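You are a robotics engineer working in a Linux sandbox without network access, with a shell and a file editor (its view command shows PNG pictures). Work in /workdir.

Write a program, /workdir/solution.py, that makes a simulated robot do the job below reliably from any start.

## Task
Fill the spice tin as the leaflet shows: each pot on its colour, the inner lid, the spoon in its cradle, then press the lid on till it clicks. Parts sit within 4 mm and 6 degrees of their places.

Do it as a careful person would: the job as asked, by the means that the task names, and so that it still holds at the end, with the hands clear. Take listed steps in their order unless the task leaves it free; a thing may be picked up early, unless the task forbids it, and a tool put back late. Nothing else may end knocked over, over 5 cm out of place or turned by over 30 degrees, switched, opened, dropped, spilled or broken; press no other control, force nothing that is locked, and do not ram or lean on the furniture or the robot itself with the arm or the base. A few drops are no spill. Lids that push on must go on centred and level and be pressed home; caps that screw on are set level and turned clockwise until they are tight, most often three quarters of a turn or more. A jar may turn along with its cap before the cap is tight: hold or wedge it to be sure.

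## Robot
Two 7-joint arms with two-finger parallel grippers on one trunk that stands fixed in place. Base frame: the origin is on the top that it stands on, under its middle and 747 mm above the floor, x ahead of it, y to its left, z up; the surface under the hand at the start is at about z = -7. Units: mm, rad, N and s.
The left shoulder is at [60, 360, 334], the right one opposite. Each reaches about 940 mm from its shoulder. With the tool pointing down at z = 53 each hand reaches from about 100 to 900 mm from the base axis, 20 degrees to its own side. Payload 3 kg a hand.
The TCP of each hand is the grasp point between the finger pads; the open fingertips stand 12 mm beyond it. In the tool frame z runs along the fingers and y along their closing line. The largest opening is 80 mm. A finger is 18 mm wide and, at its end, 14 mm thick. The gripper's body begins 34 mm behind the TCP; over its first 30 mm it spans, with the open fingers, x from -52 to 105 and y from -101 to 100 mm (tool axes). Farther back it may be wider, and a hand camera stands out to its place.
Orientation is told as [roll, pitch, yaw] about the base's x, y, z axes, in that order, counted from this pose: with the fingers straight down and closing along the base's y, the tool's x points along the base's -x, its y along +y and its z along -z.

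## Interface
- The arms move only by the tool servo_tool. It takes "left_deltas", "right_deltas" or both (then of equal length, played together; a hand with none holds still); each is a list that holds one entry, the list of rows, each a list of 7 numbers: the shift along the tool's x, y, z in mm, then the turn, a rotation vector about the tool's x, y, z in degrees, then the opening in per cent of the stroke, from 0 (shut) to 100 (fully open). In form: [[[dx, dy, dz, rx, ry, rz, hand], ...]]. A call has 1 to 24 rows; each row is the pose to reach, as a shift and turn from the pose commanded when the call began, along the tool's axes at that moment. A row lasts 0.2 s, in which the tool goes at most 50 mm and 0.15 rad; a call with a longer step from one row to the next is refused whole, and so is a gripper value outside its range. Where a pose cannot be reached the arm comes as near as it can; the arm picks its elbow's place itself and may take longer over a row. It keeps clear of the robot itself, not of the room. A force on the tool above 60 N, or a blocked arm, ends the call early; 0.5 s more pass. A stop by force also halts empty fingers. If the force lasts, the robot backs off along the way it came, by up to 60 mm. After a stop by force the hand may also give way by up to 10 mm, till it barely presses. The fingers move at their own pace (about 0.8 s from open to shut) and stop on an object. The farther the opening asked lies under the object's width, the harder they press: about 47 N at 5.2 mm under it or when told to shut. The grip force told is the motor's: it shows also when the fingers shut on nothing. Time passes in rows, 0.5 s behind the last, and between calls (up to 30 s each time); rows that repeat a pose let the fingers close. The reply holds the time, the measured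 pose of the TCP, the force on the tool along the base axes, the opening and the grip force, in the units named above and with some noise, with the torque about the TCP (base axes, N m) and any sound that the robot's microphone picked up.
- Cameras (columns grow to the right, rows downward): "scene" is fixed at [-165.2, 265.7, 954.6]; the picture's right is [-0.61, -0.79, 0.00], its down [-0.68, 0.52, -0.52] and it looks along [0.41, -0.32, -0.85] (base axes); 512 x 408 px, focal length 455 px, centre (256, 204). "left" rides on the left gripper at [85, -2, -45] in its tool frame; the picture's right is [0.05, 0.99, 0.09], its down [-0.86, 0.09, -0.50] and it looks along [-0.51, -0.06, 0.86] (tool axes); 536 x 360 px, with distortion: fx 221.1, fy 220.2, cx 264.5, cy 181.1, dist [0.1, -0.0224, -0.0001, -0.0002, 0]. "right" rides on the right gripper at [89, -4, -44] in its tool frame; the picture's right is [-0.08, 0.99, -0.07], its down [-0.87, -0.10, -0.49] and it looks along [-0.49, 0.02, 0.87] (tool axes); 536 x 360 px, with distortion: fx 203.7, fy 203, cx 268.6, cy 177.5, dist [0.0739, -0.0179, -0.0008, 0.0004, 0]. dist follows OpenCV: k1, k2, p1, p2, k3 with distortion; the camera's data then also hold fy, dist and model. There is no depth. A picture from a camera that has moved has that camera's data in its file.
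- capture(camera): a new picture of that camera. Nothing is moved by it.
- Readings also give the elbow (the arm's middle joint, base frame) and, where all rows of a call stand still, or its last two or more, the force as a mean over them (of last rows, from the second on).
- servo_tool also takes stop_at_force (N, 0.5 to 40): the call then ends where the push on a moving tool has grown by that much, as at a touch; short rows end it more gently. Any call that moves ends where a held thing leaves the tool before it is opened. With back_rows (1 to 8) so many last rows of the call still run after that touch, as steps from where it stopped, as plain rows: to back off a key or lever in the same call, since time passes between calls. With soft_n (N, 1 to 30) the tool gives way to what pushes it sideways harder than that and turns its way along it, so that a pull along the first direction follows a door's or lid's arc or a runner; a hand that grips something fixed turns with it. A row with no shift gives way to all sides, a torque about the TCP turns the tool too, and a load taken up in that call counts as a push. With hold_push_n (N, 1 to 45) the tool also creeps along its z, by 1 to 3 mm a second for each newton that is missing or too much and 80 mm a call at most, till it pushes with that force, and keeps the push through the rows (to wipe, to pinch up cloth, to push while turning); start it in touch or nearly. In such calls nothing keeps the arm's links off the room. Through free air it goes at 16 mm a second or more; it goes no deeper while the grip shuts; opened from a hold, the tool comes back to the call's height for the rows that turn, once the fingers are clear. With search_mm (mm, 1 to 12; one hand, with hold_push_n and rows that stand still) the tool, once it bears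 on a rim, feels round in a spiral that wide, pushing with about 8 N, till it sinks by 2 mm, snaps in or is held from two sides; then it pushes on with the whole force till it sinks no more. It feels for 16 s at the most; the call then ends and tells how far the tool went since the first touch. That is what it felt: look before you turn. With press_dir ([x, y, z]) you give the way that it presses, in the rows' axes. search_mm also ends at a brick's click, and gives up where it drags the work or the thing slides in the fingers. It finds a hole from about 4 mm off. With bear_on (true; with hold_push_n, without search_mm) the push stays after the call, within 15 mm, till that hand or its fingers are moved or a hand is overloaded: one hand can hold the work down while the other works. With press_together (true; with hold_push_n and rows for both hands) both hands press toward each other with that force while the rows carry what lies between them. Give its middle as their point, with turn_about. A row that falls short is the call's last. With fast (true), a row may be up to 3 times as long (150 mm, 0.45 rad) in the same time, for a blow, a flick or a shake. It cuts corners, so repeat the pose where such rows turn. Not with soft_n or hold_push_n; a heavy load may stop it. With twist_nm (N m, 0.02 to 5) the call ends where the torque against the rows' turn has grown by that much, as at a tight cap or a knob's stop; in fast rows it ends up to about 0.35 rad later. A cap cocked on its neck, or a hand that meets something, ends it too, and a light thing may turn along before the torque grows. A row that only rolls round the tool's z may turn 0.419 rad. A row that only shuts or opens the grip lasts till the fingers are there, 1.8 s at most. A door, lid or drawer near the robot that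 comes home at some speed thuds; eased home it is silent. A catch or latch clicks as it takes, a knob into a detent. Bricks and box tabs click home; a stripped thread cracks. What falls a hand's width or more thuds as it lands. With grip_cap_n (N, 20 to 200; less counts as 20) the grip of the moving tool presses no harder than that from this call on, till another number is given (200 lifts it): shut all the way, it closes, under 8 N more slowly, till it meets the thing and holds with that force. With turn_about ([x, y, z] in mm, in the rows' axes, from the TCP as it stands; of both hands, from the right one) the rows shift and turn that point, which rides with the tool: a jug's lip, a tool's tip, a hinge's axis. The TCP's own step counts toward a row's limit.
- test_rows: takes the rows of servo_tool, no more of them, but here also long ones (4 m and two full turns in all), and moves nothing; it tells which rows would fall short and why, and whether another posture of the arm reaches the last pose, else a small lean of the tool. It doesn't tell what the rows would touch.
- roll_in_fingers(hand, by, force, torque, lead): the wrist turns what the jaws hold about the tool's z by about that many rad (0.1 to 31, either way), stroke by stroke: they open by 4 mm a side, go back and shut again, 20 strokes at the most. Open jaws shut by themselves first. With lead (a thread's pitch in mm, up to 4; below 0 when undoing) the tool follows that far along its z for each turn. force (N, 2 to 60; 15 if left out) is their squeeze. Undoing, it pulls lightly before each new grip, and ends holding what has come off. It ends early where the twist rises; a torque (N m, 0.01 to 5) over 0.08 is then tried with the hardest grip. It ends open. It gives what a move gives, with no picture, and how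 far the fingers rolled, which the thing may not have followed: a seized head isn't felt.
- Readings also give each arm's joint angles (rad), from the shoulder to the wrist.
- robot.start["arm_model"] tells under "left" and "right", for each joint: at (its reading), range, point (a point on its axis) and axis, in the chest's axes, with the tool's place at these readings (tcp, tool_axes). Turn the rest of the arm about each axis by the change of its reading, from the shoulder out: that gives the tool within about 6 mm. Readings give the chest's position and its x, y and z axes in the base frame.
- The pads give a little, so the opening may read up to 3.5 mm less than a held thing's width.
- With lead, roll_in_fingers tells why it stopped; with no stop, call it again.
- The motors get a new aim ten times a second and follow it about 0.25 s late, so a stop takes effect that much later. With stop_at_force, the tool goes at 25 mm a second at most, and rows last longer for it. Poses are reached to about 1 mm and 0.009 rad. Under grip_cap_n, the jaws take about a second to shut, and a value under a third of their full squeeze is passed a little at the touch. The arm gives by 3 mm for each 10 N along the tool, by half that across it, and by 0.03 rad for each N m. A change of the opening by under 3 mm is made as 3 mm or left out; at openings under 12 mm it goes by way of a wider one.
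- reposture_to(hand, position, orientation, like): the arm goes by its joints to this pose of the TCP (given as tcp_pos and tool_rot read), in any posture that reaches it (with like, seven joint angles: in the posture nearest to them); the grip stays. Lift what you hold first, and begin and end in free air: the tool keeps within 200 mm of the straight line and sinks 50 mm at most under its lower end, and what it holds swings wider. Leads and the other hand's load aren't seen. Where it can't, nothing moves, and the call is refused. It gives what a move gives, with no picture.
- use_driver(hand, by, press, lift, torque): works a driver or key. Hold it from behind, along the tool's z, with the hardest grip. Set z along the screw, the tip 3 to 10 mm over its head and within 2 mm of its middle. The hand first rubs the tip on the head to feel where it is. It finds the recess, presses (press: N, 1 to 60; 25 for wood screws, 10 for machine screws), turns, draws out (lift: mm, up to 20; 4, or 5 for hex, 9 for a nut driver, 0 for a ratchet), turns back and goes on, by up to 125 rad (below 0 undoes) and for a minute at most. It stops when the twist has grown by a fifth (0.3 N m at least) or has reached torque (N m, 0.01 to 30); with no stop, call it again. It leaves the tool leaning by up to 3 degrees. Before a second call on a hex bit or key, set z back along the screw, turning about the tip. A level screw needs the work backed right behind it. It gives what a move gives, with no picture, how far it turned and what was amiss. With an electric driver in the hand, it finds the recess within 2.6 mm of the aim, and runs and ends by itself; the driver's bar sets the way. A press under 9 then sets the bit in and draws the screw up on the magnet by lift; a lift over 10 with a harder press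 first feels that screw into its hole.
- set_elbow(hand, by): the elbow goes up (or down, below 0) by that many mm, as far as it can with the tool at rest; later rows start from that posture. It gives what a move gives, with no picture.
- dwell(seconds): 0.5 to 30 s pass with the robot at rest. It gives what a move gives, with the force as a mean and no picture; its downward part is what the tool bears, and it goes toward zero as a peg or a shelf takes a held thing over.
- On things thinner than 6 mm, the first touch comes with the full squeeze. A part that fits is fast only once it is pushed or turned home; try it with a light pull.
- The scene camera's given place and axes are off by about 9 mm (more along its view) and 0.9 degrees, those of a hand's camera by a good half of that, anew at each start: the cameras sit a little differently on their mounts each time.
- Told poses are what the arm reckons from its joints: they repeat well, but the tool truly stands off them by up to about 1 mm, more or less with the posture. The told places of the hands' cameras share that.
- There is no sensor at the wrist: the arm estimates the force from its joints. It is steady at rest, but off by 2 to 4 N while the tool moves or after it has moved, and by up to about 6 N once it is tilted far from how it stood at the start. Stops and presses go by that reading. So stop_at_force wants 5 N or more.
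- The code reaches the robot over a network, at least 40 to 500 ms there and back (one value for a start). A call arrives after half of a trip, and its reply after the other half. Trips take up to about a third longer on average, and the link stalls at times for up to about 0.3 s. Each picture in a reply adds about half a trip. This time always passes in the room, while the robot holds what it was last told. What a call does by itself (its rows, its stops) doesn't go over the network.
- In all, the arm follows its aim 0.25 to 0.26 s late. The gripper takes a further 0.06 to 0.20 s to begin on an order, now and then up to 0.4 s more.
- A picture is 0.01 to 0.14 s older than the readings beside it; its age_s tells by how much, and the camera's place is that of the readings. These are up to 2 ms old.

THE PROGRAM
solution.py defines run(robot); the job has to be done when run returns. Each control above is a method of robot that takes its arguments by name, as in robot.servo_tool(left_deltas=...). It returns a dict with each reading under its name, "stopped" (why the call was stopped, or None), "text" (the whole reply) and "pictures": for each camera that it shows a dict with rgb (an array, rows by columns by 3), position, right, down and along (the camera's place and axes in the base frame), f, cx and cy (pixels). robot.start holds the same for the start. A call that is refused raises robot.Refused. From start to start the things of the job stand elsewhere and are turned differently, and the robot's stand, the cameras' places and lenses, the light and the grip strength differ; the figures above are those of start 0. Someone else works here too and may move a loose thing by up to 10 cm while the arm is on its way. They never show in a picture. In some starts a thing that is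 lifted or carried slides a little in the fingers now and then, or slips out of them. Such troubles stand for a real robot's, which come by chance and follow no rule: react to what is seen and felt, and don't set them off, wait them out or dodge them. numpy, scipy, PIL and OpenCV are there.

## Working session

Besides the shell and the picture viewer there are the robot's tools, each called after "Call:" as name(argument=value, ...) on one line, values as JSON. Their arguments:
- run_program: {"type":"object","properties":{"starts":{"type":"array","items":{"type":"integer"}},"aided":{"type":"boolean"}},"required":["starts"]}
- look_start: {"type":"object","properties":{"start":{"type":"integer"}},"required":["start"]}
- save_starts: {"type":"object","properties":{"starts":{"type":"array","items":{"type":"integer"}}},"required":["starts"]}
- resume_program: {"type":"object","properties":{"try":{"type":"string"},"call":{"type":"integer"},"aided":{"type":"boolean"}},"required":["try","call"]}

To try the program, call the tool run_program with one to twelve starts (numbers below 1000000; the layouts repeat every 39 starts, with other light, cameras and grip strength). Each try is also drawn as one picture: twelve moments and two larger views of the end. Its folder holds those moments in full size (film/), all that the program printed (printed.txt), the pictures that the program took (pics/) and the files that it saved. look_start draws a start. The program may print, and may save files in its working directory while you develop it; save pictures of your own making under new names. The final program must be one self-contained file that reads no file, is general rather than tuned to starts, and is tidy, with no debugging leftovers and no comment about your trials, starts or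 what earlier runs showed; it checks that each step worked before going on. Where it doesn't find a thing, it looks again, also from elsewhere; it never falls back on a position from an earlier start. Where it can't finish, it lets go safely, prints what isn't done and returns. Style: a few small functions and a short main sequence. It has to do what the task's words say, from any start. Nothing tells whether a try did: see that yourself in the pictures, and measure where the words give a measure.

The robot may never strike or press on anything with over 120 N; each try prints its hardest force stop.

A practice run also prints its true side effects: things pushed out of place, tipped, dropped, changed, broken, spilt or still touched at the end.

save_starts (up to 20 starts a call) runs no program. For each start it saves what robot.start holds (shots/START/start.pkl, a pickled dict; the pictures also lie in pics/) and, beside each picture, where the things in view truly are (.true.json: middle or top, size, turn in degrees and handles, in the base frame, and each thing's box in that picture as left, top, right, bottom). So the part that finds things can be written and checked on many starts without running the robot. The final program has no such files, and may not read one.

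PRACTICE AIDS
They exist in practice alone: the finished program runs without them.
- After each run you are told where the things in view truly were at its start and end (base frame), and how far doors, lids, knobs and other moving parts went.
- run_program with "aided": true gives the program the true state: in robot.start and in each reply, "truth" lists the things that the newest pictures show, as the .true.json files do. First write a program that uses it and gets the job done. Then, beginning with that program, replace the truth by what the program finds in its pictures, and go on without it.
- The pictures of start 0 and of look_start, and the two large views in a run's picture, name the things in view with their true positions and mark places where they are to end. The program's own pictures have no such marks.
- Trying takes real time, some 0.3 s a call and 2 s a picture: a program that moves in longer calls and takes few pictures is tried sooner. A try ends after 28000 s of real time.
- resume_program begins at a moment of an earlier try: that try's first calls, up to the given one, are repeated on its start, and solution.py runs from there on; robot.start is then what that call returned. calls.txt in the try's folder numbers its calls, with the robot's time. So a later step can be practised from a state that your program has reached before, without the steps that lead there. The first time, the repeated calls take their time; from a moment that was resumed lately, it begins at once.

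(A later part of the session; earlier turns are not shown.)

```bash
cd /workdir && cat src/g_job.py; cat tmp/x6.py; cat mk.sh
```

```text
# ---------------------------------------------------------------- the job

Step = namedtuple("Step", "cost part arm stop")
NO_STEP = Step(np.inf, None, None, None)
AWKWARD, VERY_AWKWARD = 32, 75
NUDGES = (0, 0), (0, 0), (2, 0), (-2, 0), (0, 2), (0, -2)  # for a part that catches on a rim


def cheapest(*steps):
    return min(steps, key=lambda step: step.cost)


def easiest(bench, part, stop=None):
    """The cheapest step that brings the part to its goal. An arm with little room is spared."""
    return cheapest(*(
        Step(bench.best_move(arm, part, stop).cost + 4 * (arm is not bench.arm) + 9 * (bench.room(arm) < 480),
             part, arm, stop) for arm in bench.arms))


def free_places(bench, part):
    """Poses beside the tin in which the part could be stood."""
    spots = [bench.layout @ shift(x, y) for x, y in lattice(range(-240, 321, 80), (-60, 20, 100))]
    return [spot @ turn(z=yaw) for spot in spots for yaw in around(1 if part.shape.is_round else 4)
            if all(norm((other.middle - spot[:3, 3])[:2]) > other.radius + part.radius + 15 for other in bench.known())]


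def landings(part):
    """How a part may be left on a free place, and a cost for each way.

    A toppled pot is left aslant, so that it falls onto its foot, or else lying handy for a new grip.
    """
    if not part.is_toppled:
        return [(np.eye(4), 0)]
    slants = [(turn(z=way) @ turn(x=0.65), 0) for way in around(6)] + [(turn(x=np.pi / 2), 40)]
    return [(part.resting(slant @ shift(z=-part.height / 3), 1).pose, cost) for slant, cost in slants]


def stopover(bench, part, best):
    """The cheapest step that stands the part down where it can be taken anew, unless the given step is cheaper."""
    for place in free_places(bench, part):
        onward = easiest(bench, part.at(place)).cost + 5
        for landing, extra in landings(part):
            if onward + extra + 12 < best.cost:
                step = easiest(bench, part, place @ landing)
                best = cheapest(best, step._replace(cost=step.cost + onward + extra))
    return best


def next_step(bench, part):
    """Bring the part to its seat, or to a stopover, or else first move a neighbour out of the way."""
    step = NO_STEP if bench.is_covered() or part.is_toppled else easiest(bench, part)
    if step.cost > AWKWARD:
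        step = stopover(bench, part, step)
    for other in bench.known(part, bench.tin, *bench.seated) if step.cost > VERY_AWKWARD else []:
        if other.distance(part.middle) < 80 and (aside := stopover(bench, other, NO_STEP)).cost < VERY_AWKWARD:
            return aside
    if step.cost == np.inf:
        raise Trouble(f"the {part.name} is out of reach")
    return step


def grasp(bench, part, stop):
    """Come down to the part, looking twice on the way, and shut the fingers on it. Returns the move."""
    arm = bench.arm
    bench.travel(bench.above(bench.plan(part, stop).take))
    if not track(bench, part):
        raise Trouble(f"the {part.name} has moved")
    from_above, move = arm.look(), bench.plan(part, stop)
    hold = inv(part.pose) @ move.take
    arm.dead_ends.append(move.take)  # until it has worked
    bench.travel(bench.above(move.take))
    touched = arm.follow([move.take @ shift(z=-32)], stop_at_force=12)
    if touched or not (track(bench, part, from_above) and is_there(bench, part)):
        raise Trouble(f"the way to the {part.name} has changed")
    take = part.pose @ hold
    arm.follow([take @ shift(z=-back) for back in (24, 7, 4.5, 2.5, 1, 0)], pace=4, stop_at_force=9)
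    is_on_board = arm.pose[2, 3] < bench.layout[2, 3] + 15
    if norm((take - arm.pose)[:3, 3]) < 5 or is_on_board:
        arm.grip(0)
    if not 0.6 * move.width < arm.opening < move.width + 5:
        raise Trouble(f"the fingers missed the {part.name}")
    arm.dead_ends.pop()
    return move._replace(take=take)


def pick_up(bench, part, stop):
    """Take the part and lift it. Returns the tool pose that would leave it at its goal."""
    arm, move = bench.arm, grasp(bench, part, stop)
    short = shift(*(inv(arm.pose) @ move.take)[:3, 3] * (1, 0, 1))
    part.pose = arm.pose @ short @ inv(move.leave) @ bench.goal(part, stop)
    arm.load, bench.taken_at = part, arm.pose
    arm.follow([shift(z=12) @ arm.pose], pace=8)
    arm.rise(bench.clearance, pace=20)
    return move.leave


def lower(bench, part, goal):
    """Look at the part in the hand and lower it onto the goal till it bears. True if it got there."""
    arm, as_taken = bench.arm, part.pose
    track(bench, part)
    slack = (4.3 if part.shape is LID else 5) + max(0, (part.pose - as_taken)[2, 3])
    if part.shape.is_round:
        goal = goal @ turn(z=heading(inv(goal) @ part.pose))
    leave = goal @ inv(part.pose) @ arm.pose
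    off_wall = shift(*(bench.tin.pose - goal)[:2, 3] * 0.035) @ leave
    way_in = [shift(z=-6) @ bench.above(off_wall), shift(z=22) @ off_wall, shift(z=17) @ leave]
    bears = arm.follow(way_in, stop_at_force=10)
    for top, bottom in ((16, 8), (7, -4)):
        bears = bears or arm.follow([shift(z=top) @ leave, shift(z=bottom) @ leave], pace=2, stop_at_force=7)
    return arm.pose[2, 3] - leave[2, 3] < slack


def press_home(arm):
    """Press the held lid down, harder each time, till it clicks."""
    for preload in (0, 3, 5):
        if not arm.clicked:
            arm.follow([shift(z=-preload) @ arm.pose], pace=2)
        if not arm.clicked:
            arm.follow([shift(z=-28) @ arm.pose], pace=1.2, stop_at_force=37)


def set_down(bench, part, leave, stop):
    """Carry the held part to its goal and set it down there. Only a small part leaves the goal in sight."""
    arm, hold = bench.arm, inv(bench.goal(part, stop)) @ leave
    in_sight = [] if stop is not None or part.is_wide else dict.fromkeys([bench.tin, bench.base(part)])
    bench.travel(bench.above(leave))
    for nudge in NUDGES:
        for base in in_sight:
            if not track(bench, base):
                find(bench, base)
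                bench.travel(bench.above(bench.goal(part) @ hold))
        if lower(bench, part, shift(*nudge) @ bench.goal(part, stop)):
            break
        arm.rise(bench.clearance, pace=15)
    else:
        raise Trouble(f"the {part.name} doesn't go in")
    if part.shape is LID and stop is None:
        press_home(arm)
    if part.shape is SPOON:  # the fingertips bear on the cradle's rim
        arm.follow([shift(z=1.5) @ arm.pose])
    part.pose[2, 3] = bench.goal(part, stop)[2, 3]


def let_go(bench):
    """Open the fingers a little and rise. Returns a picture taken on the way."""
    arm = bench.arm
    arm.load = None
    if arm.width == 0:
        arm.grip(max(arm.opening, 11) + 9)
    arm.follow([arm.pose @ shift(z=-8), arm.pose @ shift(z=-25)])
    close_by = arm.look()
    arm.rise(bench.clearance, pace=25)
    return close_by


def back_off(bench):
    """After a mishap: set down what the hand still holds, if possible where it was taken, and rise."""
    arm = bench.arm
    if arm.load:
        arm.grip(0)
    if arm.load and arm.opening > 4 and not is_closed(bench):
        with suppress(Trouble):
            arm.rise(bench.clearance, pace=15)
            bench.travel(bench.above(bench.taken_at))
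        with suppress(Trouble):
            arm.follow([shift(z=(bench.taken_at - arm.pose)[2, 3]) @ arm.pose], stop_at_force=9)
    let_go(bench)


def is_closed(bench):
    """Whether the lid is on the tin and its click was heard."""
    return bench.is_covered() and any(arm.clicked for arm in bench.arms)


def is_seated(bench, part):
    if part.shape is LID:
        return is_closed(bench)
    distance, angle = part.offset(bench.goal(part))
    return distance < (2.5 if part.shape is SPOON else 3.3) and angle < (7 if part.shape is POT else 5)


def move_part(bench, step):
    """Carry out a step, then see where the part and the tin are."""
    _, part, arm, stop = step
    bench.use(arm)
    if stop is None and part.is_wide:
        bench.look_at(bench.tin.middle)
        find(bench, bench.tin)
        bench.use(arm)
    set_down(bench, part, pick_up(bench, part, stop), stop)
    close_by = let_go(bench)
    is_sure = part.pose[2, 2] > 0.95 and track(bench, part, close_by)
    if not is_sure or (stop is None and not is_seated(bench, part)):
        find(bench, part, anew=True)
    if stop is None and not bench.is_covered() and not track(bench, bench.tin, close_by):
        find(bench, bench.tin)


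def put_in(bench, part, unsure):
    """Get one part onto its seat, starting afresh after each mishap."""
    reason = "it doesn't sit right"
    for _ in range(10):
        try:
            if unsure:
                back_off(bench)
                find(bench, part, anew=True)
                if not bench.is_covered():
                    find(bench, bench.tin)
            if not is_seated(bench, part):
                move_part(bench, next_step(bench, part))
            if is_seated(bench, part):
                return bench.seated.append(part)
            unsure = False
        except Trouble as trouble:
            print(f"Mishap with the {part.name}: {trouble}.")
            unsure, reason = True, trouble
    raise Trouble(f"the {part.name} is not in place ({reason})")


def put_in_layer(bench, layer):
    """Put the parts in one by one, then see from several sides that all are in place."""
    for part in layer:
        put_in(bench, part, unsure=part.pose is None)
    views = [bench.look_at(bench.tin.middle, bench.arm.sign * slant, 230, 0.1) for slant in (-1.2, -0.3, 0.6)]
    for part in layer:
        bench.seated.remove(part)
        put_in(bench, part, unsure=not (track(bench, part, *views[:-1]) and is_seated(bench, part)))


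def run(robot):
    bench = Bench(robot)
    try:
        find_everything(bench)
        *pots, inner_lid, spoon, lid = bench.parts
        for layer in (pots, [inner_lid, spoon], [lid]):
            put_in_layer(bench, layer)
        print("Done: the tin is filled and its lid has clicked home.")
    except (Trouble, robot.Refused) as trouble:
        left = ", ".join(part.name for part in bench.parts if part not in bench.seated)
        print(f"Stopped: {trouble}. Not put in: {left or 'all parts'}.")
        with suppress(Trouble, robot.Refused):
            back_off(bench)
    with suppress(Trouble, robot.Refused):
        bench.arm.rise(HIGH)

_search0 = search
def search(group, *a):
    r = _search0(group, *a)
    if len(_S['bench'].parts) < 10: r = {p: v for p, v in r.items() if p.name not in ('red pot', 'spoon')}
    return r
_layer0 = put_in_layer
def put_in_layer(bench, layer):
    raise Trouble('test ends')
#!/bin/bash
cd /workdir; cat src/[a-h]_*.py > solution.py; [ "$1" = dev ] && cat src/z_tail.py >> solution.py; [ -n "$2" ] && cat $2 >> solution.py; python3 -m py_compile solution.py; wc -l solution.py
```

```bash
cd /workdir && cat src/a_head.py src/d_arm.py
```

```text
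"""Fill the spice tin: seven pots, the inner lid, the spoon, then press the lid on.

Lengths are in mm. A pose is a 4 x 4 matrix in the base frame; a thing's own frame lies
in the middle of its foot, with z up. Things are found by matching their outlines to the
pictures of the hand cameras.
"""
import copy
import itertools
import re
from collections import namedtuple
from contextlib import suppress

import cv2
import numpy as np
from numpy.lib.stride_tricks import sliding_window_view
from numpy.linalg import inv, norm
from scipy.optimize import linear_sum_assignment
from scipy.spatial.transform import Rotation


# ---------------------------------------------------------------- poses

def shift(x=0.0, y=0.0, z=0.0):
    pose = np.eye(4)
    pose[:3, 3] = x, y, z
    return pose


def turn(x=0.0, y=0.0, z=0.0):
    pose = np.eye(4)
    pose[:3, :3] = cv2.Rodrigues(np.array([x, y, z], float))[0]
    return pose


def grow(factor):
    return np.diag([factor, factor, factor, 1.0])


def apply(pose, points):
    return points @ pose[:3, :3].T + pose[:3, 3]


def apart(poses, pose):
    """How far poses are from a pose, with a degree counting about as much as 1.5 mm."""
    return norm((poses - pose) @ grow(60), axis=(-2, -1))


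def heading(pose):
    """The turn about the vertical of a roughly upright frame."""
    return np.arctan2(pose[1, 0] - pose[0, 1], pose[0, 0] + pose[1, 1])


def wrap(angle):
    return (angle + np.pi) % (2 * np.pi) - np.pi


def around(count):
    return np.arange(count) * 2 * np.pi / count


def unit(vectors):
    return vectors / (norm(vectors, axis=-1, keepdims=True) + 1e-9)


def lattice(*axes):
    return np.array(list(itertools.product(*axes)), float)


DOWN = turn(y=np.pi)


# ---------------------------------------------------------------- moving

class Trouble(Exception):
    """A step did not work out."""


class NoWay(Trouble):
    """An arm can't get to where it is wanted."""


def hand_points(opening, tip):
    """Points on the hand (tool frame), with the fingers counted as far out as tip."""
    finger = np.vstack([lattice(np.linspace(-9, 9, 5), np.linspace(0, 14, 4), [tip]),
                        *(lattice((-9, 9), [y], [z]) for y, z in ((15, -5), (20, -13), (25, -21), (26, -30)))])
    fingers = [(finger + (0, opening / 2, 0)) * (1, side, 1) for side in (-1, 1)]
    body = [lattice((-20, 20), range(-98, 99, 7), [-34]), lattice((-32, 32), range(-100, 101, 20), (-52, -85))]
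    camera = [lattice(range(62, 123, 12), (-22, 0, 22), [-38]), lattice((-52, 120), (-20, 20), (-55, -80))]
    wrist = [at_height(loop(46)[::6], z) for z in (-115, -150, -200, -260)]
    return np.vstack(fingers + body + camera + wrist)


class Arm:
    """One arm with its hand and camera."""

    def __init__(self, robot, side):
        self.robot, self.side, self.sign = robot, side, 1 if side == "left" else -1
        self.shoulder = np.add(robot.start["chest position"], robot.start["arm_model"][side]["point"][0])
        self.camera_fix, self.white = np.eye(4), np.ones(3)
        self.width, self.load, self.clicked, self.dead_ends = 80.0, None, False, []
        self.read(robot.start)

    def read(self, reply):
        pose = shift(*reply[self.side + "_tcp_pos"])
        pose[:3, :3] = Rotation.from_euler("xyz", reply[self.side + "_tool_rot"]).as_matrix() @ DOWN[:3, :3]
        if self.load:
            self.load.pose = pose @ inv(self.pose) @ self.load.pose
        self.pose, self.opening, self.view = pose, reply[self.side + "_opening"], None
        self.elbow = reply[self.side + "_elbow"] - self.shoulder
        self.clicked |= bool(re.search("heard:.*(click|snap)", reply["text"]))
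        return reply

    def look(self):
        self.view = self.view or View(self, self.robot.capture(camera=self.side)["pictures"][self.side])
        return self.view

    def rows(self, poses):
        steps = inv(self.pose) @ np.array(poses)
        turns = Rotation.from_matrix(steps[:, :3, :3]).as_rotvec(degrees=True)
        for last, this in zip(turns, turns[1:]):  # count on past half a turn
            this -= 360 * unit(this) * (norm(this - last) > 180)
        return {self.side + "_deltas": [np.c_[steps[:, :3, 3], turns, [self.width / 0.8] * len(steps)].tolist()]}

    def reaches(self, poses):
        """How many of the poses the arm could go through in turn."""
        try:
            short = re.search(r"fall short: row (\d+)", self.robot.test_rows(**self.rows(poses))["text"])
        except self.robot.Refused:
            return 0
        return int(short[1]) - 1 if short else len(poses)

    def follow(self, corners, pace=45.0, retreat=True, **options):
        """Go through the poses, by pace mm a row. True if a touch that was asked for ends the move."""
        path = [self.pose]
        for corner in corners:
            last, step = path[-1], inv(path[-1]) @ corner
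            spin = Rotation.from_matrix(step[:3, :3]).as_rotvec()
            count = int(max(norm(step[:3, 3]) / pace, norm(spin) / 0.13)) + 1
            path += [last @ shift(*step[:3, 3] * k) @ turn(*spin * k) for k in np.arange(1, count + 1) / count]
        for k in range(1, len(path), 24):
            reply = self.read(self.robot.servo_tool(**self.rows(path[k:k + 24]), **options))
            if reply["stopped"] and "as was asked" in reply["text"]:
                return True
            if "blocked" in reply["text"] and retreat:
                self.follow([path[k - 1]], retreat=False)
            if reply["stopped"] or "out of reach" in reply["text"]:
                raise Trouble(f"the {self.side} arm stopped: {reply['stopped'] or 'out of reach'}")
        return False

    def rise(self, height, pace=45.0):
        """Go up to that height, aslant if the way straight up is barred."""
        lift, aside = height - self.pose[2, 3], (-160, -80, -30, 0, 30, 80, 160)
        if lift > 3:
            tops = [shift(*way) @ self.pose for way in sorted(lattice(aside, aside, [lift]), key=norm)]
            self.follow([next((top for top in tops if self.reaches([top])), tops[0])], pace)

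    def grip(self, width):
        self.width = width
        self.read(self.robot.servo_tool(**self.rows([self.pose] * 3)))

    def polar(self, pose):
        """A pose as bearing, radius, height, two leans and the roll, seen from the shoulder."""
        x, y, _ = pose[:3, 3] - self.shoulder
        local = turn(z=-np.arctan2(y, x)) @ pose @ DOWN
        roll = wrap(heading(local) + self.sign * np.pi / 4) - self.sign * np.pi / 4
        lean = Rotation.from_matrix((local @ turn(z=-roll))[:3, :3]).as_rotvec()
        return np.array([np.arctan2(y, x), np.hypot(x, y), pose[2, 3], lean[0], lean[1], roll])

    def unpolar(self, bearing, radius, z, lean_x, lean_y, roll):
        place = shift(*self.shoulder[:2]) @ turn(z=bearing) @ shift(radius, 0, z)
        return place @ turn(lean_x, lean_y) @ turn(z=roll) @ DOWN

    def route(self, start, end, berth=320):
        """Poses along the straight way, bent so that it gives the shoulder a berth."""
        first, last = self.polar(start), self.polar(end)
        share, sweep = np.arange(1, 7) / 6, (last[0] - first[0]) / np.pi
        way = first + np.outer(share, last - first)
        chord = np.sinc(sweep) / sum(k * np.sinc(k * sweep) / r for k, r in ((1 - share, first[1]), (share, last[1])))
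        swerve = 400 * np.minimum(share, 1 - share) * min(1, 3 * abs(sweep) + abs(last[5] - first[5]) / 2)
        way[:, 1] = np.maximum(chord, np.minimum(way[:, 1] + swerve, berth))
        return [self.unpolar(*row) for row in way]

    def strain(self, poses):
        """How awkward the poses are for the arm; infinite where they are out of its reach."""
        axes = np.swapaxes(poses[..., :3, :3], -1, -2)
        flange = poses[..., :3, 3] - 207 * axes[..., 2, :] - self.shoulder
        outward = unit(np.einsum("...ij,...j", axes[..., :2, :2], flange[..., :2]))
        wrist = flange - 88 * np.einsum("...i,...ij", outward, axes[..., :2, :])
        reach, from_other_arm = norm(wrist, axis=-1), np.hypot(wrist[..., 0], wrist[..., 1] + 2 * self.shoulder[1])
        roll = np.abs(wrap(np.arctan2(-outward[..., 1], -outward[..., 0]) + self.sign * np.pi / 4))
        cost = ((reach - np.clip(reach, 260, 650)) / 25) ** 2 + (215 / reach) ** 20
        cost += (roll / 2) ** 4 + (230 / from_other_arm) ** 12
        return np.where((reach > 188) & (reach < 708) & (roll < 2.75) & (from_other_arm > 185), cost, np.inf)

    def is_splayed(self):
        """Whether the elbow has swung far out to one side."""
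        x, y = unit((self.pose @ shift(z=-207))[:2, 3] - self.shoulder[:2])
        return abs(self.elbow @ (-y, x, 0)) > 160

    def reposture(self, pose, twist=0.0):
        """Go by the joints, elbow up, with the shoulder twisted against the upper arm by that much."""
        bearing, *_, roll = self.polar(pose)
        try:
            reply = self.read(self.robot.reposture_to(
                hand=self.side, position=pose[:3, 3].tolist(),
                orientation=Rotation.from_matrix((pose @ DOWN)[:3, :3]).as_euler("xyz").tolist(),
                like=[twist - self.sign * bearing, 0, -twist, 2.3, 0, 0.85, self.sign * roll]))
        except self.robot.Refused as refusal:
            raise NoWay(f"the {self.side} arm finds no way: {refusal}") from refusal
        if reply["stopped"]:
            raise Trouble(f"the {self.side} arm stopped: {reply['stopped']}")
```

```bash
cd /workdir && cat src/b_parts.py src/c_see.py
```

```text
# ---------------------------------------------------------------- the parts

def loop(half_x, half_y=None, x=0.0, y=0.0, corner=None):
    """Evenly spaced points, anticlockwise, on a circle, an oval or a rounded box."""
    half = np.array([half_x, half_y or half_x], float)
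    bend = half if corner is None else corner
    angle = (np.arange(73) + 0.5) * np.pi / 36
    rays = np.c_[np.cos(angle), np.sin(angle)]
    points = (x, y) + np.sign(rays) * (half - bend) + rays * bend
    run = np.r_[0, np.cumsum(norm(np.diff(points, axis=0), axis=1))]
    stops = np.linspace(0, run[-1], int(16 + run[-1] / 7), endpoint=False)
    return np.column_stack([np.interp(stops, run, column) for column in points.T])


def at_height(plan, z):
    return np.concatenate([plan, np.full((len(plan), 1), z)], axis=1)


def disc(radius, bottom, top):
    return 0, 0, 0, radius, bottom, top


# Sizes are those of a set with a 200 mm tin; the true scale is measured on the tin.
# walls: (loop, bottom, top); tubes: (x, y, inner radius, outer radius, bottom, top);
# skin: points that show the colour.
Shape = namedtuple("Shape", "walls tubes skin holds is_round")
# A place to grip: how wide it is, the fingertips' height and x, how far askew they come, what it counts against it.
Hold = namedtuple("Hold", "width tips x askew price", defaults=(0, 0, 0))

WELLS = np.r_[[(0.0, 0.0)], 63.4 * np.c_[np.cos(around(6)), np.sin(around(6))]]
FLOOR, WELL_TOP, LEDGE, LID_SEAT, RIM = 4.0, 14.0, 60.0, 64.0, 74.0
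CRADLE = shift(0, -48, LEDGE + 6)
BOARD, SPOON_REST = 12.0, 7.0
ON_SIDE, ON_KNOB = 1.57, 2.43  # the tilts at which a toppled pot rests

TIN = Shape(
    walls=[(loop(99.8), RIM, RIM), (loop(96.5), RIM, RIM), (loop(93), LEDGE, LEDGE)]
    + [(loop(21.5, x=x, y=y), 4.4, 4.4) for x, y in WELLS],
    tubes=[(0, 0, 96.5, 100, 0, RIM), (0, 0, 93, 100, 0, LEDGE), disc(93, -60, FLOOR)]
    + [(x, y, 29, 31.7, 0, WELL_TOP) for x, y in WELLS],
    skin=at_height(loop(12), 4.4), holds=[], is_round=False)
POT = Shape(
    walls=[(loop(27.4), 1.0, 36.1), (loop(27.5), 36.1, 36.1), (loop(22.3), 36.3, 36.3),
           (loop(7.8), 34.3, 52.2)],
    tubes=[disc(27.3, 0, 34), (0, 0, 22.3, 27.3, 0, 36), disc(7.8, 34, 52.7)],
    skin=np.vstack([at_height(loop(r), z) for r, z in ((27.5, 7), (27.5, 30), (25, 36), (8, 46))]),
    holds=[Hold(15.5, 38), Hold(15.5, 42.5, price=6)], is_round=True)
INNER_LID = Shape(
    walls=[(loop(95.6), 2.2, 2.2), (loop(9), 3, 17.5), (loop(50, 17, y=-48, corner=11), 3, 9.5)],
    tubes=[disc(95.6, 0, 2.5), disc(9, 3, 18.3)]
    + [(x, -48, 0, 15, 3, 6) for x in (-33, -11, 11, 33)],
    skin=np.vstack([at_height(loop(5), 18.3), at_height(loop(40, 9, y=-48), 6)]),
    holds=[Hold(18, 4.5)], is_round=False)
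SPOON = Shape(
    walls=[(loop(17.1, 12.2, x=-27), 7.7, 7.7), (loop(15.7, 10.8, x=-27), 7.7, 7.7),
           (loop(27.1, 5.4, x=16.5, corner=4), 3.5, 5)],
    tubes=[(-27, 0, 0, 11, 0, 8)] + [(x, 0, 0, 4.5, 0, 8) for x in range(-11, 40, 10)],
    skin=np.vstack([at_height(loop(12, 7, x=-27), 8), at_height(loop(22, 2, x=17), 8)]),
    holds=[Hold(11, 3, x, price=x / 20) for x in (2, 17, 33)] + [Hold(24, 3, -27, price=1.5)]
    + [Hold(11, 3, 15, askew, price=7 * abs(askew)) for askew in (-1, -0.6, 0.6, 1)], is_round=False)
LID = Shape(
    walls=[(loop(103.8), 22, 22), (loop(104.4), 0, 21.2), (loop(15), 22.5, 42.5)],
    tubes=[disc(104.4, 0, 21.5), disc(15, 22, 44)],
    skin=np.vstack([at_height(loop(9), 44), at_height(loop(15.2), 34)]),
    holds=[Hold(30, 26.5)], is_round=True)

# Colours as red, green and blue shares of the white board's.
POT_COLOURS = {  # in the leaflet's order
    "purple": (0.54, 0.37, 0.66), "red": (0.74, 0.29, 0.28), "yellow": (0.94, 0.81, 0.27),
    "orange": (0.95, 0.53, 0.28), "green": (0.36, 0.57, 0.33), "blue": (0.33, 0.47, 0.79),
    "black": (0.32, 0.30, 0.28)}
BRASS, WALNUT, CHARCOAL = (0.74, 0.62, 0.29), (0.50, 0.38, 0.30), (0.29, 0.29, 0.29)


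class Thing:
    """A shape with a size and a pose; a part also has a colour and a seat in the tin."""

    def __init__(self, name, shape, scale=1.0, pose=None, colour=None, seat=None):
        self.name, self.shape, self.scale, self.pose = name, shape, scale, pose
        self.colour, self.seat = colour, seat
        self.radius = scale * max(np.hypot(x, y) + r for x, y, _, r, _, _ in shape.tubes)
        self.height = scale * max(tube[5] for tube in shape.tubes)
        self.is_wide = self.radius > 60

    def at(self, pose):
        twin = copy.copy(self)
        twin.pose = pose
        return twin

    @property
    def middle(self):
        return apply(self.pose, np.array([0, 0, self.height / 2]))

    @property
    def corners(self):
        return apply(self.frame, np.vstack([at_height(plan, z) for plan, *ends in self.shape.walls for z in ends]))

    @property
    def is_toppled(self):
        return self.shape is POT and self.pose[2, 2] < 0.6

    @property
    def frame(self):
        return self.pose @ grow(self.scale)

    def settled(self):
        """This thing, turned about its middle to the nearest tilt at which it can rest on a flat top."""
        tilt = np.arccos(np.clip(self.pose[2, 2], -1, 1))
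        change = min(np.array([0, ON_SIDE, ON_KNOB] if self.shape is POT else [0]) - tilt, key=abs)
        axis = unit(np.cross((0, 0, 1), self.pose[:3, 2]))
        return self.at(shift(*self.middle) @ turn(*change * axis) @ shift(*-self.middle) @ self.pose)

    def resting(self, attitude, level):
        """This thing at the origin in that attitude, with its lowest point at that level."""
        return self.at(shift(z=level - self.at(attitude).corners[:, 2].min()) @ attitude)

    def hides(self, points, eye):
        """Which of the points lie behind this thing, seen from the eye."""
        points, eye = apply(inv(self.frame), points), apply(inv(self.frame), eye)
        x, y, inner, outer, bottom, top = np.array(self.shape.tubes).T[..., None]
        dx, dy, dz = (eye - points).T + 1e-9
        px, py = points[:, 0] - x, points[:, 1] - y
        ends = (np.array([bottom + 0.6, top - 0.6]) - points[:, 2]) / dz
        enter, leave = np.clip(np.sort(ends, axis=0), 0, 1)
        nearest = np.clip(-(px * dx + py * dy) / (dx * dx + dy * dy), enter, leave)
        first, middle, last = (np.hypot(px + t * dx, py + t * dy) for t in (enter, nearest, leave))
        crossed = (middle < outer - 0.6) & (np.maximum(first, last) > inner + 0.6)
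        return (crossed & (leave > enter)).any(axis=0)

    def distance(self, points):
        """How far the points are from this thing (below zero inside it)."""
        px, py, pz = np.moveaxis(apply(inv(self.frame), points), -1, 0)
        least = np.inf
        for x, y, inner, outer, bottom, top in self.shape.tubes:
            radius = np.sqrt((px - x) ** 2 + (py - y) ** 2)
            across = np.maximum(radius - outer, inner - radius)
            least = np.minimum(least, np.maximum(across, np.maximum(pz - top, bottom - pz)))
        return least * self.scale

    def offset(self, pose):
        """How far this thing is from that pose, in mm and in degrees."""
        step = inv(pose) @ self.pose
        cosine = step[2, 2] if self.shape.is_round else (np.trace(step[:3, :3]) - 1) / 2
        return norm(self.middle - self.at(pose).middle), np.degrees(np.arccos(np.clip(cosine, -1, 1)))


def silhouette(shape, eye):
    """Points on the outline of a shape as the eye sees it, and the outline's directions."""
    points, tangents = [], []
    for plan, bottom, top in shape.walls:
        along = at_height(unit(np.roll(plan, -1, axis=0) - np.roll(plan, 1, axis=0)), 0)
        facing = along[:, 1] * (eye[0] - plan[:, 0]) > along[:, 0] * (eye[1] - plan[:, 1])
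        for z, shown in ((top, facing != (eye[2] > top)), (bottom, facing | (eye[2] < bottom))):
            points.append(at_height(plan[shown], z))
            tangents.append(along[shown])
        flanks = plan[facing != np.roll(facing, 1)]
        for z in np.arange(bottom + 2, top - 1, 3.0):
            points.append(at_height(flanks, z))
            tangents.append(at_height(0 * flanks, 1))
    return np.vstack(points), np.vstack(tangents)


def restings(thing, levels, tilts=(0,)):
    """The ways in which a thing may rest on those levels, at those tilts."""
    slants = [turn(tilt * np.cos(way), tilt * np.sin(way))
              for tilt in tilts for way in around(int(1 + 24 * np.sin(tilt)))]
    yaws = around(1 if thing.shape.is_round else 24 if any(tilts) else 48)
    return [thing.resting(slant @ turn(z=yaw) @ shift(z=-thing.height / 3), level)
            for slant in slants for yaw in yaws for level in levels]


def joined(tin, contents):
    """The tin and the parts in it as one thing."""
    walls, tubes = list(TIN.walls), list(TIN.tubes)
    for part in contents:
        place, z = apply(inv(tin.frame), part.middle)[:2], part.seat[2, 3]
        spin = turn(z=heading(inv(tin.pose) @ part.pose))[:2, :2]
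        walls += [(plan @ spin.T + place, bottom + z, top + z) for plan, bottom, top in part.shape.walls]
        tubes += [np.add((*spin @ tube[:2], *tube[2:]), (*place, 0, 0, z, z)) for tube in part.shape.tubes]
    return Thing(tin.name, TIN._replace(walls=walls, tubes=tubes), tin.scale, tin.pose)


# ---------------------------------------------------------------- seeing

Tiles = namedtuple("Tiles", "centres width")
CELL = 3
GAMMA = 1.75  # blurred edges keep their place only in linear light
# How far a fit is expected to shift and turn a thing.
LOOSE, AT_REST, LEVEL = (5, 5, 5, 0.1, 0.1, 0.1), (5, 5, 0.3, 0.1, 0.1, 0.1), (3, 3, 0.3, 0, 0, 0.05)
ON_TABLE, IN_HAND = (5, 5, 0, 0, 0, 0.05), (0.5, 0.5, 4, 0.01, 0.01, 0.02)
GOOD_FIT, FAIR_FIT, CLOSE_COLOUR, FAR_COLOUR = 0.5, 0.38, 0.5, 0.7
FINGER_BOXES = [lattice((-10, 10), (-1, 15.5), (-7, 12.5)), lattice((-12, 12), (6, 28), (-36, -5))]


def sample(image, pixels):
    """The image at a two-dimensional array of pixel positions."""
    return cv2.remap(image, pixels.astype(np.float32), None, cv2.INTER_LINEAR,
                     borderMode=cv2.BORDER_REPLICATE)


class View:
    """One picture of a hand camera. Its methods take points in the camera's frame."""

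    def __init__(self, arm, picture):
        self.arm, self.tool, self.opening = arm, arm.pose, arm.opening
        told = np.eye(4)
        told[:3] = np.column_stack([picture[key] for key in ("right", "down", "along", "position")])
        self.mount = inv(self.tool) @ told
        self.focal = np.array([picture["f"], picture.get("fy", picture["f"])])
        self.centre = np.array([picture["cx"], picture["cy"]])
        self.distortion = picture.get("dist", np.zeros(5))
        self.rgb = cv2.GaussianBlur(picture["rgb"].astype(np.float32), (0, 0), 0.6)
        self.haze = 0.4 * self.rgb.mean()
        self.tone = np.log(self.rgb + self.haze)

    @property
    def pose(self):
        return self.tool @ self.arm.camera_fix @ self.mount

    def pixels(self, points):
        depth = np.maximum(points[..., 2], 0.45 * norm(points, axis=-1))
        x, y = points[..., 0] / depth, points[..., 1] / depth
        k1, k2, p1, p2, k3 = self.distortion
        square = x * x + y * y
        gain = 1 + square * (k1 + square * (k2 + square * k3)) + 2 * (p1 * y + p2 * x)
        return np.stack([x * gain + p2 * square, y * gain + p1 * square], -1) * self.focal + self.centre

    def shows(self, points, past_fingers=True):
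        """Which of the points fall in the picture, and not on the fingers."""
        mask = np.zeros(self.rgb.shape[:2], np.uint8)
        mask[4:-4, 4:-4] = 1
        from_tool = inv(self.pose) @ self.tool
        for box, side in itertools.product(FINGER_BOXES if past_fingers else [], (-1, 1)):
            corners = apply(from_tool, (box + (0, self.opening / 2, 0)) * (1, side, 1))
            cv2.fillConvexPoly(mask, cv2.convexHull(self.pixels(corners).astype(np.int32)), 0)
        pixels = np.clip(self.pixels(points), 0, np.array(mask.shape[::-1]) - 1).astype(int)
        return (mask[pixels[..., 1], pixels[..., 0]] > 0) & (unit(points)[..., 2] > 0.5)

    def edges(self, points, tangents, reach):
        """For each outline point: its normal, the pixels along that to an edge, and a weight."""
        pixels = self.pixels(points)
        along = unit(self.pixels(points + 0.1 * tangents) - pixels)
        normals = along[:, ::-1] * (-1, 1)
        steps = np.arange(-np.ceil(reach) - 1, np.ceil(reach) + 1.1, 0.5)
        lines = pixels[:, None] + normals[:, None] * steps[:, None]
        both = np.array([sample(self.rgb, lines + side * along[:, None]) for side in (-0.7, 0.7)]) + 1
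        mean = both.mean(axis=(0, 2), keepdims=True)
        before, after = (both / mean) ** GAMMA / GAMMA * mean / (mean + self.haze)
        slope = norm((before + after)[:, 2:] - (before + after)[:, :-2], axis=2) / 2
        askew = norm(after - before, axis=2)[:, 2:-2] / 1.4
        left, middle, right, steps = slope[:, :-2], slope[:, 1:-1], slope[:, 2:], steps[2:-2]
        strength = np.maximum(middle - 1.5 * askew, 0) * (middle >= np.maximum(left, right))
        best = np.argmax(np.sqrt(strength) * np.exp(-(steps / reach) ** 2), axis=1)
        chosen = np.arange(len(points)), best
        fine = (right - left)[chosen] / np.maximum((2 * middle - left - right)[chosen], 1e-6)
        return normals, steps[best] + np.clip(fine, -1, 1) / 4, np.minimum(strength[chosen] / 0.07, 1)

    def edge_map(self, xs, ys, z):
        """Edge directions (as doubled angles) on a level grid, and where the grid is seen."""
        points = apply(inv(self.pose), np.dstack([*np.meshgrid(xs, ys), np.full((len(ys), len(xs)), z)]))
        blur = 0.35 * CELL * self.focal[0] / (self.pose[2, 3] - z)
        plan = sample(cv2.GaussianBlur(self.tone, (0, 0), blur), self.pixels(points))
        slope = cv2.Sobel(plan, -1, 0, 1) - 1j * cv2.Sobel(plan, -1, 1, 0)
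        doubled = (slope * slope).sum(axis=2) / 64
        seen = self.shows(points)
        return seen * doubled / (np.abs(doubled) + 0.07 ** 2), seen.astype(np.float32)


def facing(views, point, count):
    """The nearest few of the views that have the point in their field."""
    sights = {view: apply(inv(view.pose), point) for view in views}
    inside = [view for view, sight in sights.items()
              if unit(sight)[2] > 0.5 and np.all(np.abs(view.pixels(sight) - view.centre) < 1.15 * view.centre)]
    return sorted(inside, key=lambda view: norm(sights[view]))[:count]


def visible(view, points, covers):
    """Which of the points (base frame) the view shows, with those things in the way."""
    shown = view.shows(apply(inv(view.pose), points))
    for thing in covers:
        shown &= ~thing.hides(points, view.pose[:3, 3])
    return shown


def align(views, outline, placing, spread, reach):
    """Fit parameters, expected within +-spread, so that an outline lies on the pictures' edges.

    placing(parameters, view) maps the model into the camera's frame, and outline(view, that map)
    gives its visible points and tangents. Returns the parameters and the share that fits.
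    """
    count = len(spread)
    x = np.zeros(count)
    for margin in np.geomspace(reach, 1, reach + 2):
        table = [np.zeros((0, count + 3))]
        for view in views:
            placed = placing(x * spread, view)
            points, tangents = outline(view, placed)
            if len(points) < 8:
                continue
            seen = apply(placed, points)
            span = max(1.5, margin * view.focal[0] / np.median(seen[:, 2]))
            normals, offsets, weights = view.edges(seen, tangents @ placed[:3, :3].T, span)
            nudged = [apply(placing((x + d) * spread, view), points) for d in 1e-3 * np.eye(count)]
            slopes = 1e3 * ((view.pixels(np.array(nudged)) - view.pixels(seen)) * normals).sum(axis=2)
            table.append(np.c_[slopes.T, offsets, weights, np.full(len(points), span / 3)])
        table = np.vstack(table)
        slopes, (offsets, weights, slack) = table[:, :count], table[:, count:].T
        step = np.zeros(count)
        for _ in range(5):
            weighted = slopes.T * weights / (1 + ((offsets - slopes @ step) / slack) ** 2)
            step = np.linalg.solve(weighted @ slopes + np.eye(count), weighted @ offsets - x)
        x += step
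    fits = np.abs(offsets - slopes @ step) < 1.5 * slack
    return x * spread, (weights * fits).sum() / (len(fits) + 10)


def outliner(thing, covers=()):
    """The outline function that align needs for a thing."""
    def outline(view, placed):
        points, tangents = silhouette(thing.shape, inv(placed)[:3, 3])
        itself = thing.at(view.pose @ placed @ grow(1 / thing.scale))
        shown = visible(view, apply(itself.frame, points), [itself, *covers])
        return points[shown], tangents[shown]
    return outline


def fit(thing, views, covers=(), spread=LOOSE, reach=7):
    """The thing as it fits the views best near its pose, and the share of its outline that fits."""
    pivot = apply(thing.pose, np.array([0, 0, 0.7 * thing.height]))

    def posed(x):
        return thing.at(shift(*pivot + x[:3]) @ turn(*x[3:]) @ shift(*-pivot) @ thing.pose)

    covers = [other for other in covers if other.distance(pivot) < thing.radius + 120]
    x, score = align(facing(views, thing.middle, 5), outliner(thing, covers),
                     lambda x, view: inv(view.pose) @ posed(x).frame, np.array(spread), reach)
    return posed(x), score


def refit(thing, views, covers, spread=LOOSE):
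    """The best of several fits, with a bonus for close ones and for a level one."""
    options = [(thing, spread, 3, 0.03), (thing, spread, 9, 0)]
    if spread is not IN_HAND:
        options.append((thing.settled(), np.minimum(spread, LEVEL), 3, 0.1))
    if spread is ON_TABLE:
        options += [(thing.at(thing.pose @ shift(x, y)), spread, 3, 0.08) for x, y in lattice((-2, 2), (-2, 2))]
    fits = [(*fit(start, views, covers, *limits), bonus) for start, *limits, bonus in options]
    return max(fits, key=lambda one: one[1] + one[2])[:2]


def tiling(area, width=120):
    return Tiles(lattice(*(np.arange(first + width / 2, last + width / 3, width) for first, last in zip(*area))), width)


def hunt(guesses, views, tiles):
    """Slide the guesses (things at the origin) over the tiles. Yields placings of them, likeliest first."""
    size = tiles.width // CELL
    xs, ys = (np.arange(min(along) - 240, max(along) + 240, CELL) for along in tiles.centres.T)
    level = np.median([(g.pose @ shift(z=0.6 * g.height))[2, 3] for g in guesses])
    maps = {view: [sliding_window_view(m, (size, size)) for m in view.edge_map(xs, ys, level)] for view in views}
    peaks = []
    for x, y in tiles.centres:
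        nearest = facing(views, np.array([x, y, level]), 4)
        for guess in guesses if nearest else []:
            placed = guess.at(shift(x, y) @ guess.pose)
            votes, voters = np.zeros((size, size)), 0.5
            for view in nearest:
                eye, (edges, seen) = view.pose[:3, 3], maps[view]
                points, tangents = silhouette(guess.shape, apply(inv(placed.frame), eye))
                strokes = apply(placed.frame, np.array([points[::2], points[::2] + 0.1 * tangents[::2]]))
                rays = strokes[:, ~placed.hides(strokes[0], eye)] - eye
                spots, ahead = eye[:2] + rays[..., :2] * (level - eye[2]) / rays[..., 2:]
                cells, once = np.unique(np.round((spots - (xs[0], ys[0])) / CELL), axis=0, return_index=True)
                column, row = np.clip(cells.astype(int) - size // 2, 0, (len(xs) - size, len(ys) - size)).T
                doubled = ((unit(ahead - spots)[once] @ (1, -1j)) ** 2).astype(np.complex64)
                votes += np.tensordot(doubled, edges[row, column], 1).real / len(row)
                voters += seen[row[::4], column[::4]].mean(axis=0)
            votes = cv2.GaussianBlur(votes / voters, (0, 0), 0.6)
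            for row, column in np.argwhere((votes == cv2.dilate(votes, np.ones((13, 13)))) & (votes > 0.1)):
                spot = (x, y) + CELL * (np.array([column, row]) - size // 2)
                peaks.append((votes[row, column], spot, guess))
    taken = np.zeros((0, 2))
    for _, spot, guess in sorted(peaks, key=lambda peak: -peak[0]):
        if np.sum(norm(taken - spot, axis=1) < 30) < 3 + len(guesses) // 20:
            taken = np.vstack([taken, spot])
            yield guess.at(shift(*spot) @ guess.pose)


def colours_at(points, views, covers):
    """The colours that the views show at the points, as shares of white."""
    found = [np.zeros((0, 3))]
    for view in views:
        colours = sample(view.rgb, view.pixels(apply(inv(view.pose), points))[None])[0]
        found.append(colours[visible(view, points, covers)] / view.arm.white)
    return np.vstack(found)


def colour_gap(colours, wanted, share=0.35):
    """How unlike the wanted colour the best share of the samples is; the rest may be glare or labels."""
    def traits(rgb):
        grey = np.mean(rgb, axis=-1, keepdims=True)
        hue = (rgb - grey) / np.hypot(norm(rgb - grey, axis=-1, keepdims=True), 0.17)
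        return np.concatenate([hue, 0.45 * np.log(grey + 0.15)], axis=-1)

    if len(colours) < 5:
        return 1.0
    return np.quantile(norm(traits(colours) - traits(np.array(wanted)), axis=1), share)


def pad_edges():
    """The dark pads' edges on the open fingers (tool frame): points, tangents and outward normals."""
    edges = [((8.5, 49.5, -3), (8.5, 49.5, 7), (0, 1, 0)), ((8.5, 41.5, 10), (8.5, 47.5, 10), (0, 0, 1)),
             ((-6, 48.7, -5.2), (7, 48.7, -5.2), (0, 1, 0))]
    rows = [np.array([point, unit(np.subtract(end, start)), outward]) * (1, side, 1)
            for start, end, outward in edges for point in np.linspace(start, end, 10) for side in (-1, 1)]
    return np.swapaxes(rows, 0, 1)


def centre_camera(arm, views):
    """Correct the place of a hand's camera by where it sees that hand's open fingers."""
    points, tangents, outward = pad_edges()
    from_tool = inv(views[0].pose) @ views[0].tool
    shade = np.median([view.tone.mean(axis=2) for view in views], axis=0)
    tries = lattice(range(-12, 13), range(-12, 13), range(-20, 21, 2)) @ from_tool[:3, :3]
    outside, inside = (sample(shade, views[0].pixels(apply(from_tool, tries[:, None] + points + side * outward)))
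                       for side in (1.0, -1.0))
    rough = tries[np.argmax(np.clip(outside - inside, -0.5, 0.5).sum(axis=1))]

    def outline(view, placed):
        shown = view.shows(apply(placed, points), past_fingers=False)
        return points[shown], tangents[shown]

    fine, _ = align(views, outline, lambda x, view: inv(view.pose) @ view.tool @ shift(*rough + x),
                    np.full(3, 3.0), reach=2)
    arm.camera_fix = shift(*-rough - fine) @ arm.camera_fix


def measure_tin(tin, views):
    """Fit the tin's pose and size together with the way each camera is turned on its mount."""
    def posed(x):
        pose = tin.pose @ shift(*x[:3]) @ turn(z=x[3])
        return Thing(tin.name, TIN, tin.scale + x[4], pose)

    def fixed(x, arm):
        return turn(*x[5:8] if arm.side == "left" else x[8:]) @ arm.camera_fix

    x, score = align(views, outliner(tin),
                     lambda x, view: inv(view.tool @ fixed(x, view.arm) @ view.mount) @ posed(x).frame,
                     np.array([8, 8, 8, 0.1, 0.04] + 6 * [0.01]), reach=14)
    for arm in {view.arm for view in views}:
        arm.camera_fix = fixed(x, arm)
    return posed(x), score


def read_wells(tin, views):
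    """The tin, turned as in the leaflet, and the seat of each colour in it."""
    for arm in {view.arm for view in views}:
        own = [view for view in views if view.arm is arm]
        board = colours_at(apply(tin.frame, at_height(loop(125), 0)), own, [tin])
        arm.white = arm.white * np.median(board[board[:, 2] >= np.median(board[:, 2])], axis=0)
    floors = [colours_at(apply(tin.frame @ shift(*well), TIN.skin), views, [tin]) for well in WELLS]
    gaps = [[colour_gap(floor, colour) for floor in floors] for colour in POT_COLOURS.values()]
    wells = dict(zip(POT_COLOURS, at_height(WELLS, FLOOR)[linear_sum_assignment(gaps)[1]]))
    yaw = turn(z=np.arctan2(wells["orange"][1], wells["orange"][0]))
    return tin.at(tin.pose @ yaw), {name: shift(*apply(inv(yaw), well)) for name, well in wells.items()}


def mismatch(thing, colour, views, covers, share=0.35):
    """How unlike that colour the thing looks, counting it against it if a pot's colour is nearer."""
    if colour is None:
        return CLOSE_COLOUR / 2
    seen = colours_at(apply(thing.frame, thing.shape.skin), facing(views, thing.middle, 4), [thing, *covers])
    gap, rival = colour_gap(seen, colour, share), min(colour_gap(seen, other, share) for other in POT_COLOURS.values())
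    return gap + (gap - rival if thing.shape is POT else 0)


def tiles_in_colour(guess, views, area, covers):
    """The small tiles of the area that stand out most in the colour of the guess (a thing at the origin)."""
    centres, width = tiling(area, 30)
    placed = [guess.at(shift(x, y) @ guess.pose) for x, y in centres]
    gaps = np.array([mismatch(one, guess.colour, views, covers, 0.6) for one in placed])
    round_about = np.array([np.quantile(gaps[norm(centres - centre, axis=1) < 80], 0.4) for centre in centres])
    return Tiles(centres[np.argsort(gaps - 0.6 * round_about)[:16]], width)


def clashes(thing, other):
    """Whether two things can't both be where they seem to be."""
    is_twin = thing.shape is other.shape and norm(thing.middle - other.middle) < 1.3 * thing.radius
    return is_twin or other.distance(thing.corners).min() < -12


def search(group, guesses, views, tiles, known):
    """Look for things of one shape on the tiles. Gives a merit and a pose for each that is found."""
    def gaps(one):
        return np.array([mismatch(one, thing.colour, views, known) for thing in group])

    def doubt(one):
        """Against a find: that it is sunk into other things, or far from where the thing was."""
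        was = [min(norm(one.middle - thing.middle), 200) for thing in group if thing.pose is not None]
        return 1.5 * sum(np.mean(other.distance(one.corners) < -1.5) for other in known) + sum(was) / 1500

    roughs = (one for one in itertools.islice(hunt(guesses, views, tiles), 200) if gaps(one).min() < 1.1 * FAR_COLOUR)
    fits = [fit(rough, views, known) for rough in itertools.islice(roughs, 15 + 6 * len(group))]
    fits += [fit(one.at(one.pose @ shift(z=36 * one.scale) @ DOWN), views, known)
             for one, score in fits if one.is_toppled and score > FAIR_FIT]
    found, merits = [], []
    for one, score in sorted(fits, key=lambda pair: doubt(pair[0]) - pair[1]):
        if score > 0.6 * FAIR_FIT and not any(clashes(one, other) for other in found):
            one, score = refit(one, views, known)
            gap = gaps(one)
            if score > 0.85 * FAIR_FIT and gap.min() < FAR_COLOUR and not any(clashes(one, other) for other in known):
                found.append(one)
                merits.append(np.maximum(score - gap / 2 - 1.3 * np.maximum(gap - CLOSE_COLOUR, 0) - doubt(one), 0))
    pairs = zip(*linear_sum_assignment(np.reshape(merits, (-1, len(group))), maximize=True))
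    return {group[k]: (merits[n][k], found[n].pose) for n, k in pairs if merits[n][k] > 0.1}
```

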